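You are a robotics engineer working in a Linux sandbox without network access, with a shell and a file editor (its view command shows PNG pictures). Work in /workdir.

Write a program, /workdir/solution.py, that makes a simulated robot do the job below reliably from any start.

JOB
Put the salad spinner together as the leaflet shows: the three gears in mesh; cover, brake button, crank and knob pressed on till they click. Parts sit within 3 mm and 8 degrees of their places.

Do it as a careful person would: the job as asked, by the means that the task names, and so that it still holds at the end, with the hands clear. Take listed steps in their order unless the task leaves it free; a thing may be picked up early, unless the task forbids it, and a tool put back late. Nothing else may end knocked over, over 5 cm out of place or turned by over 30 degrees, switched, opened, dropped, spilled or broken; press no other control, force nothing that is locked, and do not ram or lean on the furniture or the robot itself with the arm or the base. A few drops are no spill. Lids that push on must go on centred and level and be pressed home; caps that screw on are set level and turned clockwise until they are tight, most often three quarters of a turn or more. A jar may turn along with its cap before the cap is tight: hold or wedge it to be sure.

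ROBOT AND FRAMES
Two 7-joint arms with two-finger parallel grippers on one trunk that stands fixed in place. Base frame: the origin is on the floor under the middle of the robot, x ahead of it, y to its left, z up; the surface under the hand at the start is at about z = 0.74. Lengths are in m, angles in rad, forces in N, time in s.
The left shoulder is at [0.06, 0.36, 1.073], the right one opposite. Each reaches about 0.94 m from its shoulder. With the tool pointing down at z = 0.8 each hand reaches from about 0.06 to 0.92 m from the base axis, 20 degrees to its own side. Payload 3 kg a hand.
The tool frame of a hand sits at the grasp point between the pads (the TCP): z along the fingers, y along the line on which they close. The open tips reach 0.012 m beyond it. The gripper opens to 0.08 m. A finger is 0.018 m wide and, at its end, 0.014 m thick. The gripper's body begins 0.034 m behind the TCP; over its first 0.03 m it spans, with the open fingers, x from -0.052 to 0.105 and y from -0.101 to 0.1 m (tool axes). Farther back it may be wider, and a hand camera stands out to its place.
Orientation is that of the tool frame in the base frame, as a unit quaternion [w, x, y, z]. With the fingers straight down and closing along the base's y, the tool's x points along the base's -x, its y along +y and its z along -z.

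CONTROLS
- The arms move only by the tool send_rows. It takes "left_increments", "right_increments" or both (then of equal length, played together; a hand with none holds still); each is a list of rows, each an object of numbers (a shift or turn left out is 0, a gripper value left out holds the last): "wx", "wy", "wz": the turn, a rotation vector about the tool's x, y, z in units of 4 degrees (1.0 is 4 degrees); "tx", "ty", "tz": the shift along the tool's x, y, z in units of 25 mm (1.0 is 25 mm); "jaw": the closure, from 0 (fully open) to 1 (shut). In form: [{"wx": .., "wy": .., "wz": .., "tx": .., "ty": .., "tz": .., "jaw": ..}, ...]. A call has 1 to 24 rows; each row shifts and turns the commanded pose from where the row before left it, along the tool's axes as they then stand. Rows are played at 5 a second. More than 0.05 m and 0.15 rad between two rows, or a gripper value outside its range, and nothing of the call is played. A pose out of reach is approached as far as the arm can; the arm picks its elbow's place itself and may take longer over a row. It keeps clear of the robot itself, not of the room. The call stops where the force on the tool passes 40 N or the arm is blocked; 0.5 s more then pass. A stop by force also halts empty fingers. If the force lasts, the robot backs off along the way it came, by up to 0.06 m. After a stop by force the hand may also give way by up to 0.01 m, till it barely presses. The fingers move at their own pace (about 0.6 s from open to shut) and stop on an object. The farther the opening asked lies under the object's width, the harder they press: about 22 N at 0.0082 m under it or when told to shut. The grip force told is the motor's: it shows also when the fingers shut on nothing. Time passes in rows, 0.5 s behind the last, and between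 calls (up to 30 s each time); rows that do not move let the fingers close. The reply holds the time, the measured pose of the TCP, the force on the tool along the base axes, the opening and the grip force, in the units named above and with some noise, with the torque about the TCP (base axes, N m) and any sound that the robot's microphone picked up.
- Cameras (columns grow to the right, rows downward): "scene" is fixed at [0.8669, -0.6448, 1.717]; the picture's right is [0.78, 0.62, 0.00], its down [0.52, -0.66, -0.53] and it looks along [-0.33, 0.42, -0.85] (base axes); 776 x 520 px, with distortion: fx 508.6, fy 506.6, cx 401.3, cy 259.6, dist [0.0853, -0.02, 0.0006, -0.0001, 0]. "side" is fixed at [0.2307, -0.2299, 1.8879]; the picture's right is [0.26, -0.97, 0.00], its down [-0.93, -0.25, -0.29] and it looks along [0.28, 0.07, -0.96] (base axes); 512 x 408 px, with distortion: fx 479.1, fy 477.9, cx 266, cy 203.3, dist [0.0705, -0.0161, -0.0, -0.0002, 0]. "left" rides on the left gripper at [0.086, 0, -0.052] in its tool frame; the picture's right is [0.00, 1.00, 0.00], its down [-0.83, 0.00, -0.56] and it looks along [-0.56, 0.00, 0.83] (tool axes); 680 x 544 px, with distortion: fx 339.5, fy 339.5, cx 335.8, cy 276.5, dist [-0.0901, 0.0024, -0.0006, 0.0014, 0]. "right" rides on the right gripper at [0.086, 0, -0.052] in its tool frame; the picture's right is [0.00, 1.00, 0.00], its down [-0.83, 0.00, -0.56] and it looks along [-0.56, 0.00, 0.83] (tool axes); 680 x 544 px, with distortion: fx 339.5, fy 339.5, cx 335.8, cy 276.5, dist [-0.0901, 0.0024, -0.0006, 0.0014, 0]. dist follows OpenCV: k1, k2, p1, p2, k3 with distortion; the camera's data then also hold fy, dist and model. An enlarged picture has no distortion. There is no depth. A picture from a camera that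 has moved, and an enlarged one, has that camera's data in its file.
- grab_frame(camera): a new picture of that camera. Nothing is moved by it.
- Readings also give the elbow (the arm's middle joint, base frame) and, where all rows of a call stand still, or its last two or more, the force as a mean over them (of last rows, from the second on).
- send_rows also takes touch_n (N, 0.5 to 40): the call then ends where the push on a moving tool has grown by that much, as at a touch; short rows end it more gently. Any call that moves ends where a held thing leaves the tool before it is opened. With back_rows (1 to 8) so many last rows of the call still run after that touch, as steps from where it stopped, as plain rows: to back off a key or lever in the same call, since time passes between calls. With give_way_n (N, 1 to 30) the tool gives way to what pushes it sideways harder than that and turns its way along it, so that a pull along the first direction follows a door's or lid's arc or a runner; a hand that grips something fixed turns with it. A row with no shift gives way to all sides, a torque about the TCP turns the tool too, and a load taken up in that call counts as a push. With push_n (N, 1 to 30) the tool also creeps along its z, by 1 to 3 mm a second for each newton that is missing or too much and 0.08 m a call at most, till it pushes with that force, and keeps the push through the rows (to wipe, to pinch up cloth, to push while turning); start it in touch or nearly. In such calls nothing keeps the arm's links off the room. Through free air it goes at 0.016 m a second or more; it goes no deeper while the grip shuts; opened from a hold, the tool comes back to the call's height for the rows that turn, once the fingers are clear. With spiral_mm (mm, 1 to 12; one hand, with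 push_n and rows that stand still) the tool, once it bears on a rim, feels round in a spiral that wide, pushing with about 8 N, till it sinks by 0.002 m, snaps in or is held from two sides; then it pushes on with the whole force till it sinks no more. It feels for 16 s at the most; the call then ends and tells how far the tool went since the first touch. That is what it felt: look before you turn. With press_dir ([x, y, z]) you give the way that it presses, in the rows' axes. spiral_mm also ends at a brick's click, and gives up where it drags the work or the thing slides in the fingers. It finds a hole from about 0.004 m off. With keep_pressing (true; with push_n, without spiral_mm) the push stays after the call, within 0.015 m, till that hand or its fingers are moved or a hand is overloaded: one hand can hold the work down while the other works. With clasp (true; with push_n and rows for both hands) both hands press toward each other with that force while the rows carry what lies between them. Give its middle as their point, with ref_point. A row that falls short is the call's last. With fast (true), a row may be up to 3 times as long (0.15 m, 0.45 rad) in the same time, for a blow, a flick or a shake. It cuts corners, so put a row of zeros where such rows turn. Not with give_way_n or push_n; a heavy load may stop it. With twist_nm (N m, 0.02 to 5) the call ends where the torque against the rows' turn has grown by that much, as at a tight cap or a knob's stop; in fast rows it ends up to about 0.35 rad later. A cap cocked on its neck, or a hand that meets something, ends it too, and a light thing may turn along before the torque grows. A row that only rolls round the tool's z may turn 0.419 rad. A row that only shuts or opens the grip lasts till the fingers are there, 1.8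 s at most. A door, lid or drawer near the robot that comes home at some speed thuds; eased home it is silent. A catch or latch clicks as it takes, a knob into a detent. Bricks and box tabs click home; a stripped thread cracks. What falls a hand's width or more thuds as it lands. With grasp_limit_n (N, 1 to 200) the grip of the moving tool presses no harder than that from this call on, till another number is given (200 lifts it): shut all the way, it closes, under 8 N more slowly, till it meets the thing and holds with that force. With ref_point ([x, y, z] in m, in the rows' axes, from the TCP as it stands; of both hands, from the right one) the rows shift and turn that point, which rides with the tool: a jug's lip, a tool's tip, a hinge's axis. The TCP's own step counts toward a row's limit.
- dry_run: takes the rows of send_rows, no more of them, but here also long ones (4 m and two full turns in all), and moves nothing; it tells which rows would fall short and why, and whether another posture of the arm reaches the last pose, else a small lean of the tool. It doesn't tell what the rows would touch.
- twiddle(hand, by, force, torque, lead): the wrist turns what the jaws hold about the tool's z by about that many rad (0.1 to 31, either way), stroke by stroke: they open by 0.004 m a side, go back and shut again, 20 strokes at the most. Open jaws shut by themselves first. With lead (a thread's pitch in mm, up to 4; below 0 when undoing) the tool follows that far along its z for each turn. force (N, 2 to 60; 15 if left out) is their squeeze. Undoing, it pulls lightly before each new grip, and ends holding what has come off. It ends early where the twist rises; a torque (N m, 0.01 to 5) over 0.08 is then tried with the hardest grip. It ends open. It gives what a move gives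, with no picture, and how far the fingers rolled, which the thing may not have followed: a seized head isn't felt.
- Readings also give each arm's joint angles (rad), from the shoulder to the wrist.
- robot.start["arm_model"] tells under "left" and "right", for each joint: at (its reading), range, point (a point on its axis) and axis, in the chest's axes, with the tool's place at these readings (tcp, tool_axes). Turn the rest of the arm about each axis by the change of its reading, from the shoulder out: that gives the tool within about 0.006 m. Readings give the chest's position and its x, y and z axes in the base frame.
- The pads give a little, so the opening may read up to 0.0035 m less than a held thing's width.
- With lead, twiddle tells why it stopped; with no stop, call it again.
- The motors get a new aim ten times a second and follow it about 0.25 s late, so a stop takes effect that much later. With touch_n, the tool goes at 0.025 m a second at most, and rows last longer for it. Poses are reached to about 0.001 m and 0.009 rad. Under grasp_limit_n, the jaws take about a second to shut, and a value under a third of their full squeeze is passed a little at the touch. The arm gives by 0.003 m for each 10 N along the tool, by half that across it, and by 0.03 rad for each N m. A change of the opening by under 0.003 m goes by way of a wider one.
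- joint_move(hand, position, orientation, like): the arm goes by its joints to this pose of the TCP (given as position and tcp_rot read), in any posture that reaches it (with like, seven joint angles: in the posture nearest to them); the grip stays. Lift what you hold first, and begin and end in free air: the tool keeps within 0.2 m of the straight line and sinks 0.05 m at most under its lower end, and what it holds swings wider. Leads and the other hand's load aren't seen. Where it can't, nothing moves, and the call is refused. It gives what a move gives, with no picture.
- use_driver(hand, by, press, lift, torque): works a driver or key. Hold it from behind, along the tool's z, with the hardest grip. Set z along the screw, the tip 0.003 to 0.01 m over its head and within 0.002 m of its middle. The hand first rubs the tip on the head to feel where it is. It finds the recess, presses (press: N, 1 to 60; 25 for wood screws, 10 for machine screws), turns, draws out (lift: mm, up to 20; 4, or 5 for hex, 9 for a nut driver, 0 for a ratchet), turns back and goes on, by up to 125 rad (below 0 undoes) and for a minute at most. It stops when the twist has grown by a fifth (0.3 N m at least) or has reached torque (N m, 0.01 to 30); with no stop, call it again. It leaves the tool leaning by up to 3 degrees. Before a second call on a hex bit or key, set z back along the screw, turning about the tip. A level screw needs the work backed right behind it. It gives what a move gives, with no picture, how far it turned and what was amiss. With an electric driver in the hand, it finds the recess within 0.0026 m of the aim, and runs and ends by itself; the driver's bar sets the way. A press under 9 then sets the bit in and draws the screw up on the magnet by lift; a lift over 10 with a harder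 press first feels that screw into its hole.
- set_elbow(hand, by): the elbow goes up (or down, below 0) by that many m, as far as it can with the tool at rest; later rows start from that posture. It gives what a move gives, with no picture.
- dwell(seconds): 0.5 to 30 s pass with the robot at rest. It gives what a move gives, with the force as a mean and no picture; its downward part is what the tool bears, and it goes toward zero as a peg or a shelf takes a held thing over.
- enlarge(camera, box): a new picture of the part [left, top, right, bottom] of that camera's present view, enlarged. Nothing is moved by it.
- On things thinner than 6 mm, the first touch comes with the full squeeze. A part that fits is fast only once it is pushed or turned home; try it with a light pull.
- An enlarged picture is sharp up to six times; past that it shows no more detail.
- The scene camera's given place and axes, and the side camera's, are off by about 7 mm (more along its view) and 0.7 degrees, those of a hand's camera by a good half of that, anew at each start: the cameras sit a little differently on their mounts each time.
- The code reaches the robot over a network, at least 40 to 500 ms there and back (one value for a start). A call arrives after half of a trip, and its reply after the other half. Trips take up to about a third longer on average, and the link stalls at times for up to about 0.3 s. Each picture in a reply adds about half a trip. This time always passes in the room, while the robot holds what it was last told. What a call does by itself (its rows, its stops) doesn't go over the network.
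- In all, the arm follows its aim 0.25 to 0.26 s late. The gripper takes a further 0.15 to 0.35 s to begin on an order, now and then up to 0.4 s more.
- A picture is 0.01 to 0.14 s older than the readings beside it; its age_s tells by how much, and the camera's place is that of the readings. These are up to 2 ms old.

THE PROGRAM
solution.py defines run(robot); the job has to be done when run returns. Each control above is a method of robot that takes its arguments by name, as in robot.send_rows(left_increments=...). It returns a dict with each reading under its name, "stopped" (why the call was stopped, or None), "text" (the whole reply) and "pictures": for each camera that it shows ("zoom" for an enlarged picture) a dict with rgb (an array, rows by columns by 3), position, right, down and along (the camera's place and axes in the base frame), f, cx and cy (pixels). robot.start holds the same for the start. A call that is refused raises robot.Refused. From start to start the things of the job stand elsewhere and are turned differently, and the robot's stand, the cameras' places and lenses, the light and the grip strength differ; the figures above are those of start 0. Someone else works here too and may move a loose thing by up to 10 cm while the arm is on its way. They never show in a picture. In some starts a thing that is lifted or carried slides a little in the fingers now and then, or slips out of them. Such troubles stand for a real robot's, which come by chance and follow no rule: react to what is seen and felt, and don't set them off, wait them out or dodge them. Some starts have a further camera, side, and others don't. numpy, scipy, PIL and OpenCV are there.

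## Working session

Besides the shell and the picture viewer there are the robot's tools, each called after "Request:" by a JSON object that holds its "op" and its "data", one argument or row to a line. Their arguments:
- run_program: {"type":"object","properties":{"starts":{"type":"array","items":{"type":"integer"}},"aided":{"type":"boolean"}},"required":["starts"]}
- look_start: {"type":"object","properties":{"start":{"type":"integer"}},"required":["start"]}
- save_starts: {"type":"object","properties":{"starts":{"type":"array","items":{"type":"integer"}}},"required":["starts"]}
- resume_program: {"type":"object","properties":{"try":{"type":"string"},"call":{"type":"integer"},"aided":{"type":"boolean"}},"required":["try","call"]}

Start 0 reads:
clock: 0.0
left_position: [0.5117, 0.1069, 1.0421]
left_tcp_rot: [0.0, 0.0, 1.0, 0.0]
left_wrist_force: [-0.3, -0.1, 0.0]
left_ft_torque: [0.02, 0.02, 0.0]
left_opening: 0.0801
left_finger_force: 0.0
left_joint angles: [0.431, -0.058, 0.079, 2.215, 0.005, 0.984, 0.506]
left_elbow: [0.1134, 0.3289, 1.3924]
right_position: [0.4994, -0.286, 1.0418]
right_tcp_rot: [0.0, 0.0, 1.0, 0.0]
right_wrist_force: [-0.1, 0.1, 0.7]
right_ft_torque: [-0.02, -0.01, -0.02]
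right_opening: 0.0798
right_finger_force: 0.0
right_joint angles: [0.086, -0.272, 0.079, 2.447, 0.026, 0.965, 0.147]
right_elbow: [0.0544, -0.354, 1.397]
chest position: [-0.0, -0.0001, 1.0732]
chest axes: [[1.0, -0.0004, 0.0], [0.0004, 1.0, 0.0], [0.0, 0.0, 1.0]]
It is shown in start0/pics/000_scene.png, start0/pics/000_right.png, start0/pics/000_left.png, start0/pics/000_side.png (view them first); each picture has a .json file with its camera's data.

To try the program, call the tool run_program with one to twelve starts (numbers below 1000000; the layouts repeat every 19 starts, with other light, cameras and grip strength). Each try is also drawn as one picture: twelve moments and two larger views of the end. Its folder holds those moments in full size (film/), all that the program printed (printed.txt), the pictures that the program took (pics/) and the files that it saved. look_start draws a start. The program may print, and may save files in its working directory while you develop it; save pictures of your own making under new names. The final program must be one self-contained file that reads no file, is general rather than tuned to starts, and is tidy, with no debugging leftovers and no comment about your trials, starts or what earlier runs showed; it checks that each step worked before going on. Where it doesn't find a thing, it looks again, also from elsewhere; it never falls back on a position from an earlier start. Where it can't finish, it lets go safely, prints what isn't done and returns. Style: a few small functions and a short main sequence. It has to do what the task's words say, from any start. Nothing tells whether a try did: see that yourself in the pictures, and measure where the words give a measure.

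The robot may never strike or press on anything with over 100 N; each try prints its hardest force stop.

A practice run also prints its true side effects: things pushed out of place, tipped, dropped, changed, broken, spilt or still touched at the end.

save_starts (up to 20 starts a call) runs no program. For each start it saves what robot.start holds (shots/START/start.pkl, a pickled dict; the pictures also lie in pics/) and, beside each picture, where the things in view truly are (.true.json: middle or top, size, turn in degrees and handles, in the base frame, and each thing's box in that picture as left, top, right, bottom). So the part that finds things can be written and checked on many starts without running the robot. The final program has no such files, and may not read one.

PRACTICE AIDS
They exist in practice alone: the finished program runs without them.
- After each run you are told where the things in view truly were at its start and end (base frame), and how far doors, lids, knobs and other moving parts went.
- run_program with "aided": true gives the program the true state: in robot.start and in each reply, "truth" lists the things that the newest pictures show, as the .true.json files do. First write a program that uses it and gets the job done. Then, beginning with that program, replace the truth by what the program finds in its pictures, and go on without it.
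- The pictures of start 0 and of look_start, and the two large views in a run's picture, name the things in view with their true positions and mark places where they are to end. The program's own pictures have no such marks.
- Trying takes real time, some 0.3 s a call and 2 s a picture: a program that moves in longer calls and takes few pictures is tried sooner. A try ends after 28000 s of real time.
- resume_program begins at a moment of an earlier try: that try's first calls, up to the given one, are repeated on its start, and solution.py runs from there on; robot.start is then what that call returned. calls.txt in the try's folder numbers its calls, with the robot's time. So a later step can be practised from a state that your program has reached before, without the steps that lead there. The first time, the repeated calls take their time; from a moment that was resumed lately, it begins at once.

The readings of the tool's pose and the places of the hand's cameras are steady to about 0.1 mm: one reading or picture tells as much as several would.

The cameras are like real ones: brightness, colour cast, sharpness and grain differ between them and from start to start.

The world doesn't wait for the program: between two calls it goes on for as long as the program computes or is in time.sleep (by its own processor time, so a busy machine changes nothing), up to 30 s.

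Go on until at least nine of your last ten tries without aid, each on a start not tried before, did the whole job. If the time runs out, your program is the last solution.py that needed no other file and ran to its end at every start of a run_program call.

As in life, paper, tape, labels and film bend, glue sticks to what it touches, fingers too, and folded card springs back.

```bash
cd /workdir; ls -laR . | head -50; nproc; free -g; python3 -c "import cv2, scipy, numpy; print(cv2.__version__, scipy.__version__, numpy.__version__)"; python3 --version; pip list 2>/dev/null
```

```text
.:
total 16
drwxr-xr-x  4 agent agent 4096 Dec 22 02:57 .
drwxr-xr-x 22 root  root  4096 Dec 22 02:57 ..
drwxr-xr-x  2 agent agent 4096 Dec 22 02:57 pics
drwxr-xr-x  3 agent agent 4096 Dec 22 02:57 start0

./pics:
total 8
drwxr-xr-x 2 agent agent 4096 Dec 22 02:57 .
drwxr-xr-x 4 agent agent 4096 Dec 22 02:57 ..

./start0:
total 12
drwxr-xr-x 3 agent agent 4096 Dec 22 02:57 .
drwxr-xr-x 4 agent agent 4096 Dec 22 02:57 ..
drwxr-xr-x 2 agent agent 4096 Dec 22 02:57 pics

./start0/pics:
total 1680
drwxr-xr-x 2 agent agent   4096 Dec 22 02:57 .
drwxr-xr-x 3 agent agent   4096 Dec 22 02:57 ..
-rw-r--r-- 1 agent agent    276 Jan  1  1970 000_left.json
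-rw-r--r-- 1 agent agent 434730 Jan  1  1970 000_left.png
-rw-r--r-- 1 agent agent    276 Jan  1  1970 000_right.json
-rw-r--r-- 1 agent agent 422491 Jan  1  1970 000_right.png
-rw-r--r-- 1 agent agent    274 Jan  1  1970 000_scene.json
-rw-r--r-- 1 agent agent 537139 Jan  1  1970 000_scene.png
-rw-r--r-- 1 agent agent    275 Jan  1  1970 000_side.json
-rw-r--r-- 1 agent agent 287251 Jan  1  1970 000_side.png
2
               total        used        free      shared  buff/cache   available
Mem:               3           0           3           0           0           3
Swap:              0           0           0
4.12.0 1.16.1 2.3.5
Python 3.13.15
```

View /workdir/start0/pics/000_scene.png

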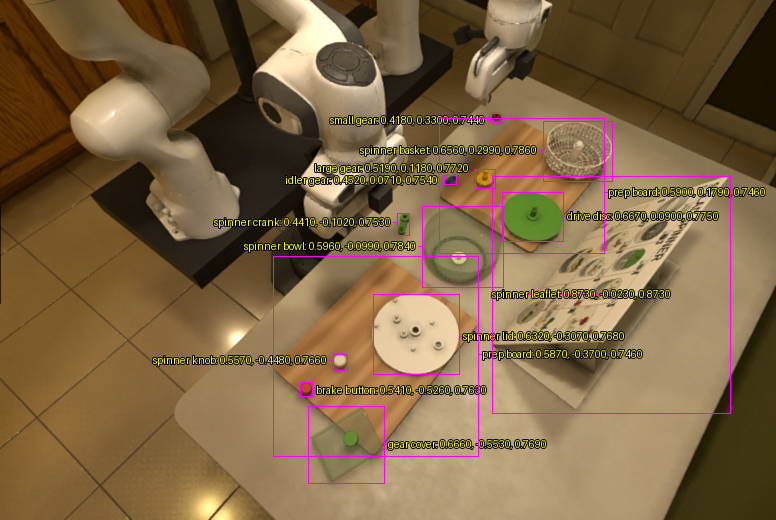

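View /workdir/start0/pics/000_right.png

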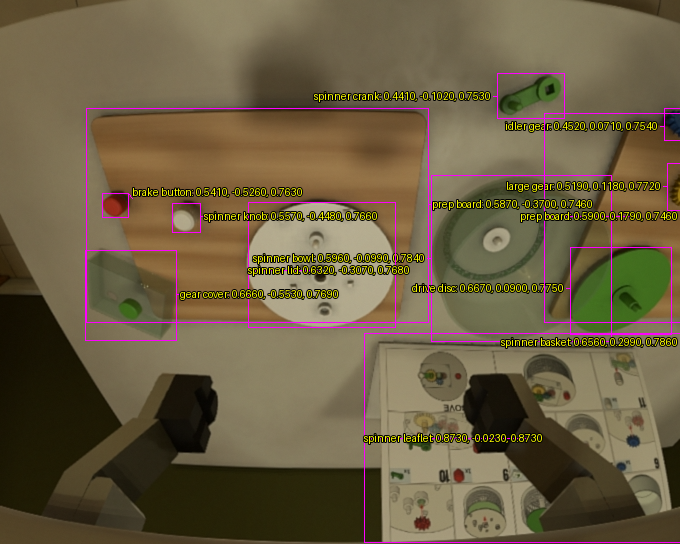

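View /workdir/start0/pics/000_left.png

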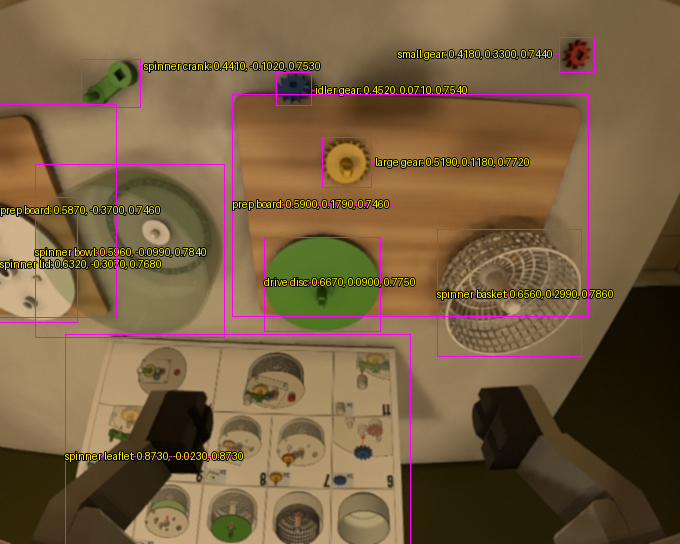

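View /workdir/start0/pics/000_side.png

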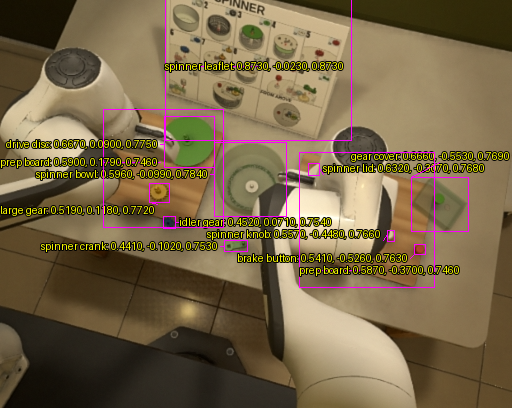

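Request:
{"op": "save_starts", "data": {
  "starts": [0,1,2,3,4,5,6,7,8,9,10,11,12,13,14,15,16,17,18]
}}

```text
shots/0: start.pkl, pics/000_scene.true.json, pics/000_right.true.json, pics/000_left.true.json, pics/000_side.true.json
shots/1: start.pkl, pics/000_scene.true.json, pics/000_right.true.json, pics/000_left.true.json, pics/000_side.true.json
shots/2: start.pkl, pics/000_scene.true.json, pics/000_right.true.json, pics/000_left.true.json, pics/000_side.true.json
shots/3: start.pkl, pics/000_scene.true.json, pics/000_right.true.json, pics/000_left.true.json, pics/000_side.true.json
shots/4: start.pkl, pics/000_scene.true.json, pics/000_right.true.json, pics/000_left.true.json, pics/000_side.true.json
shots/5: start.pkl, pics/000_scene.true.json, pics/000_right.true.json, pics/000_left.true.json, pics/000_side.true.json
shots/6: start.pkl, pics/000_scene.true.json, pics/000_right.true.json, pics/000_left.true.json, pics/000_side.true.json
shots/7: start.pkl, pics/000_scene.true.json, pics/000_right.true.json, pics/000_left.true.json, pics/000_side.true.json
shots/8: start.pkl, pics/000_scene.true.json, pics/000_right.true.json, pics/000_left.true.json, pics/000_side.true.json
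shots/9: start.pkl, pics/000_scene.true.json, pics/000_right.true.json, pics/000_left.true.json, pics/000_side.true.json
shots/10: start.pkl, pics/000_scene.true.json, pics/000_right.true.json, pics/000_left.true.json, pics/000_side.true.json
shots/11: start.pkl, pics/000_scene.true.json, pics/000_right.true.json, pics/000_left.true.json, pics/000_side.true.json
shots/12: start.pkl, pics/000_scene.true.json, pics/000_right.true.json, pics/000_left.true.json, pics/000_side.true.json
shots/13: start.pkl, pics/000_scene.true.json, pics/000_right.true.json, pics/000_left.true.json, pics/000_side.true.json
shots/14: start.pkl, pics/000_scene.true.json, pics/000_right.true.json, pics/000_left.true.json, pics/000_side.true.json
shots/15: start.pkl, pics/000_scene.true.json, pics/000_right.true.json, pics/000_left.true.json, pics/000_side.true.json
shots/16: start.pkl, pics/000_scene.true.json, pics/000_right.true.json, pics/000_left.true.json, pics/000_side.true.json
shots/17: start.pkl, pics/000_scene.true.json, pics/000_right.true.json, pics/000_left.true.json, pics/000_side.true.json
shots/18: start.pkl, pics/000_scene.true.json, pics/000_right.true.json, pics/000_left.true.json, pics/000_side.true.json
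```

```bash
cd /workdir; cat start0/pics/*.json; ls shots shots/0 shots/0/*
```

```text
{"position": [0.4248, 0.1073, 1.0936], "right": [0.0018, 1.0, -0.0015], "down": [0.8269, -0.0007, 0.5623], "along": [0.5623, -0.0023, -0.8269], "f": 339.5, "cx": 335.8, "cy": 276.5, "fy": 339.5, "dist": [-0.0901, 0.0024, -0.0006, 0.0014, 0], "model": "radial", "age_s": 0.097}{"position": [0.4136, -0.286, 1.0944], "right": [0.0019, 1.0, -0.0014], "down": [0.8267, -0.0007, 0.5627], "along": [0.5627, -0.0022, -0.8267], "f": 339.5, "cx": 335.8, "cy": 276.5, "fy": 339.5, "dist": [-0.0901, 0.0024, -0.0006, 0.0014, 0], "model": "radial", "age_s": 0.093}{"position": [0.8669, -0.6448, 1.717], "right": [0.7849, 0.6196, 0.0], "down": [0.5248, -0.6649, -0.5315], "along": [-0.3293, 0.4172, -0.8471], "f": 508.6, "cx": 401.3, "cy": 259.6, "fy": 506.6, "dist": [0.0853, -0.02, 0.0006, -0.0001, 0], "model": "radial", "age_s": 0.076}{"position": [0.2307, -0.2299, 1.8879], "right": [0.2577, -0.9662, 0.0], "down": [-0.9258, -0.247, -0.2863], "along": [0.2766, 0.0738, -0.9581], "f": 479.1, "cx": 266.0, "cy": 203.3, "fy": 477.9, "dist": [0.0705, -0.0161, -0.0, -0.0002, 0], "model": "radial", "age_s": 0.098}shots/0/start.pkl

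shots:
0
1
10
11
12
13
14
15
16
17
18
2
3
4
5
6
7
8
9

shots/0:
pics
start.pkl

shots/0/pics:
000_left.json
000_left.png
000_left.true.json
000_right.json
000_right.png
000_right.true.json
000_scene.json
000_scene.png
000_scene.true.json
000_side.json
000_side.png
000_side.true.json
```

```bash
cd /workdir; cat shots/0/pics/000_scene.true.json; python3 -c "
import pickle
d=pickle.load(open('shots/0/start.pkl','rb'))
for k,v in d.items():
    if k=='pictures':
        for c,p in v.items(): print(c,{a:(b.shape if hasattr(b,'shape') and b.ndim==3 else b) for a,b in p.items()})
    else: print(k,repr(v))
"
```

```text
{"time_s": 0.0, "things": [{"name": "spinner bowl", "centre": [0.596, -0.099, 0.784], "size": [0.169, 0.169, 0.088], "yaw": -89.0, "tilt": 0, "foot_top_z": [0.74, 0.828], "box": [422, 206, 503, 287]}, {"name": "spinner basket", "centre": [0.656, 0.299, 0.786], "size": [0.147, 0.147, 0.068], "yaw": -14.0, "tilt": 0, "foot_top_z": [0.752, 0.82], "box": [543, 121, 612, 181]}, {"name": "drive disc", "centre": [0.667, 0.09, 0.775], "size": [0.137, 0.137, 0.046], "yaw": -180.0, "tilt": 0, "foot_top_z": [0.752, 0.798], "box": [502, 192, 563, 241]}, {"name": "spinner lid", "centre": [0.632, -0.307, 0.768], "size": [0.174, 0.174, 0.032], "yaw": -176.0, "tilt": 0, "foot_top_z": [0.752, 0.784], "box": [373, 294, 459, 374]}, {"name": "small gear", "centre": [0.418, 0.33, 0.744], "size": [0.025, 0.026, 0.009], "yaw": -113.0, "tilt": 0, "foot_top_z": [0.74, 0.749], "box": [491, 113, 501, 122]}, {"name": "idler gear", "centre": [0.452, 0.071, 0.754], "size": [0.03, 0.03, 0.009], "yaw": -156.0, "tilt": 48, "foot_top_z": [0.736, 0.771], "box": [444, 175, 456, 184]}, {"name": "large gear", "centre": [0.519, 0.118, 0.772], "size": [0.047, 0.047, 0.04], "yaw": 176.0, "tilt": 0,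 "foot_top_z": [0.752, 0.792], "box": [475, 169, 495, 188]}, {"name": "gear cover", "centre": [0.666, -0.553, 0.769], "size": [0.105, 0.083, 0.038], "yaw": -113.0, "tilt": 9, "foot_top_z": [0.74, 0.798], "box": [308, 406, 384, 483]}, {"name": "brake button", "centre": [0.541, -0.526, 0.763], "size": [0.022, 0.022, 0.022], "yaw": 44.0, "tilt": 0, "foot_top_z": [0.752, 0.774], "box": [300, 382, 312, 396]}, {"name": "spinner crank", "centre": [0.441, -0.102, 0.753], "size": [0.056, 0.022, 0.026], "yaw": -64.0, "tilt": 0, "foot_top_z": [0.74, 0.766], "box": [397, 213, 409, 235]}, {"name": "spinner knob", "centre": [0.557, -0.448, 0.766], "size": [0.024, 0.024, 0.028], "yaw": 38.0, "tilt": 0, "foot_top_z": [0.752, 0.78], "box": [333, 354, 347, 370]}, {"name": "prep board", "centre": [0.59, 0.179, 0.746], "size": [0.336, 0.262, 0.012], "yaw": -91.0, "tilt": 0, "foot_top_z": [0.74, 0.752], "box": [439, 118, 604, 253]}, {"name": "prep board", "centre": [0.587, -0.37, 0.746], "size": [0.336, 0.262, 0.012], "yaw": -91.0, "tilt": 0, "foot_top_z": [0.74, 0.752], "box": [273, 256, 478, 456]}, {"name": "spinner leaflet", "centre": [0.873, -0.023, 0.873], "size": [0.42, 0.193, 0.265], "yaw": -93.0, "tilt": 0, "foot_top_z": [0.74, 1.005], "box": [492, 176, 730, 413]}]}stopped None
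text 'clock: 0.0\nleft_position: [0.5117, 0.1069, 1.0421]\nleft_tcp_rot: [0.0, 0.0, 1.0, 0.0]\nleft_wrist_force: [-0.3, -0.1, 0.0]\nleft_ft_torque: [0.02, 0.02, 0.0]\nleft_opening: 0.0801\nleft_finger_force: 0.0\nleft_joint angles: [0.431, -0.058, 0.079, 2.215, 0.005, 0.984, 0.506]\nleft_elbow: [0.1134, 0.3289, 1.3924]\nright_position: [0.4994, -0.286, 1.0418]\nright_tcp_rot: [0.0, 0.0, 1.0, 0.0]\nright_wrist_force: [-0.1, 0.1, 0.7]\nright_ft_torque: [-0.02, -0.01, -0.02]\nright_opening: 0.0798\nright_finger_force: 0.0\nright_joint angles: [0.086, -0.272, 0.079, 2.447, 0.026, 0.965, 0.147]\nright_elbow: [0.0544, -0.354, 1.397]\nchest position: [-0.0, -0.0001, 1.0732]\nchest axes: [[1.0, -0.0004, 0.0], [0.0004, 1.0, 0.0], [0.0, 0.0, 1.0]]'
clock 0.0
left_position [0.5117, 0.1069, 1.0421]
left_tcp_rot [0.0, 0.0, 1.0, 0.0]
left_wrist_force [-0.3, -0.1, 0.0]
left_ft_torque [0.02, 0.02, 0.0]
left_opening 0.0801
left_finger_force 0.0
left_joint angles [0.431, -0.058, 0.079, 2.215, 0.005, 0.984, 0.506]
left_elbow [0.1134, 0.3289, 1.3924]
right_position [0.4994, -0.286, 1.0418]
right_tcp_rot [0.0, 0.0, 1.0, 0.0]
right_wrist_force [-0.1, 0.1, 0.7]
right_ft_torque [-0.02, -0.01, -0.02]
right_opening 0.0798
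right_finger_force 0.0
right_joint angles [0.086, -0.272, 0.079, 2.447, 0.026, 0.965, 0.147]
right_elbow [0.0544, -0.354, 1.397]
chest position [-0.0, -0.0001, 1.0732]
chest axes [[1.0, -0.0004, 0.0], [0.0004, 1.0, 0.0], [0.0, 0.0, 1.0]]
scene {'position': array([ 0.8669, -0.6448,  1.717 ]), 'right': array([0.7849, 0.6196, 0.    ]), 'down': array([ 0.5248, -0.6649, -0.5315]), 'along': array([-0.3293,  0.4172, -0.8471]), 'f': 508.6, 'cx': 401.3, 'cy': 259.6, 'fy': 506.6, 'dist': array([ 0.0853, -0.02  ,  0.0006, -0.0001,  0.    ]), 'model': 'radial', 'age_s': 0.076, 'rgb': (520, 776, 3)}
right {'position': array([ 0.4136, -0.286 ,  1.0944]), 'right': array([ 0.0019,  1.    , -0.0014]), 'down': array([ 8.267e-01, -7.000e-04,  5.627e-01]), 'along': array([ 0.5627, -0.0022, -0.8267]), 'f': 339.5, 'cx': 335.8, 'cy': 276.5, 'fy': 339.5, 'dist': array([-0.0901,  0.0024, -0.0006,  0.0014,  0.    ]), 'model': 'radial', 'age_s': 0.093, 'rgb': (544, 680, 3)}
left {'position': array([0.4248, 0.1073, 1.0936]), 'right': array([ 0.0018,  1.    , -0.0015]), 'down': array([ 8.269e-01, -7.000e-04,  5.623e-01]), 'along': array([ 0.5623, -0.0023, -0.8269]), 'f': 339.5, 'cx': 335.8, 'cy': 276.5, 'fy': 339.5, 'dist': array([-0.0901,  0.0024, -0.0006,  0.0014,  0.    ]), 'model': 'radial', 'age_s': 0.097, 'rgb': (544, 680, 3)}
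side {'position': array([ 0.2307, -0.2299,  1.8879]), 'right': array([ 0.2577, -0.9662,  0.    ]), 'down': array([-0.9258, -0.247 , -0.2863]), 'along': array([ 0.2766,  0.0738, -0.9581]), 'f': 479.1, 'cx': 266.0, 'cy': 203.3, 'fy': 477.9, 'dist': array([ 0.0705, -0.0161, -0.    , -0.0002,  0.    ]), 'model': 'radial', 'age_s': 0.098, 'rgb': (408, 512, 3)}
arm_model {'left': {'at': [0.43057, -0.05742, 0.07906, 2.215, 0.00541, 0.98402, 0.50632], 'range': [[-2.86234, 2.86234], [-1.72788, 1.72788], [-2.86234, 2.86234], [0.10472, 3.03687], [-2.86234, 2.86234], [-0.57596, 3.12414], [-3.64774, 2.07694]], 'point': [[0.06, 0.36, 0.0], [0.06, 0.36, 0.0], [0.0435, 0.3676, 0.3155], [0.1154, 0.3274, 0.3202], [0.4347, 0.1497, 0.1762], [0.4347, 0.1497, 0.1762], [0.5116, 0.107, 0.0692]], 'axis': [[0.0, 0.0, -1.0], [0.4175, 0.9087, 0.0], [0.0522, -0.024, -0.9983], [0.4878, 0.8729, 0.0045], [-0.7281, 0.404, 0.5538], [0.4852, 0.8744, 0.0], [0.0001, 0.0, 1.0]], 'slides': [False, False, False, False, False, False, False], 'tcp': [0.5116, 0.107, -0.0308], 'tool_axes': [[-1.0, 0.0003, 0.0001], [0.0003, 1.0, 0.0], [-0.0001, 0.0, -1.0]]}, 'right': {'at': [0.08587, -0.27245, 0.07837, 2.44748, 0.02566, 0.96587, 0.14731], 'range': [[-2.86234, 2.86234], [-1.72788, 1.72788], [-2.86234, 2.86234], [0.10472, 3.03687], [-2.86234, 2.86234], [-0.57596, 3.12414], [-3.64774, 2.07694]], 'point': [[0.06, -0.36, 0.0], [0.06, -0.36, 0.0], [-0.0247, -0.3673, 0.3043], [0.0536, -0.3541, 0.3265], [0.4122, -0.2989, 0.176], [0.4122, -0.2989, 0.176], [0.4993, -0.286, 0.069]], 'axis': [[0.0, 0.0, 1.0], [-0.0858, 0.9963, 0.0], [-0.2681, -0.0231, 0.9631], [-0.1607, 0.9868, -0.0211], [0.8137, 0.1204, -0.5687], [-0.1464, 0.9892, 0.0], [0.0001, 0.0, -1.0]], 'slides': [False, False, False, False, False, False, False], 'tcp':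 [0.4993, -0.286, -0.031], 'tool_axes': [[-1.0, 0.0003, -0.0001], [0.0003, 1.0, 0.0], [0.0001, 0.0, -1.0]]}}
```

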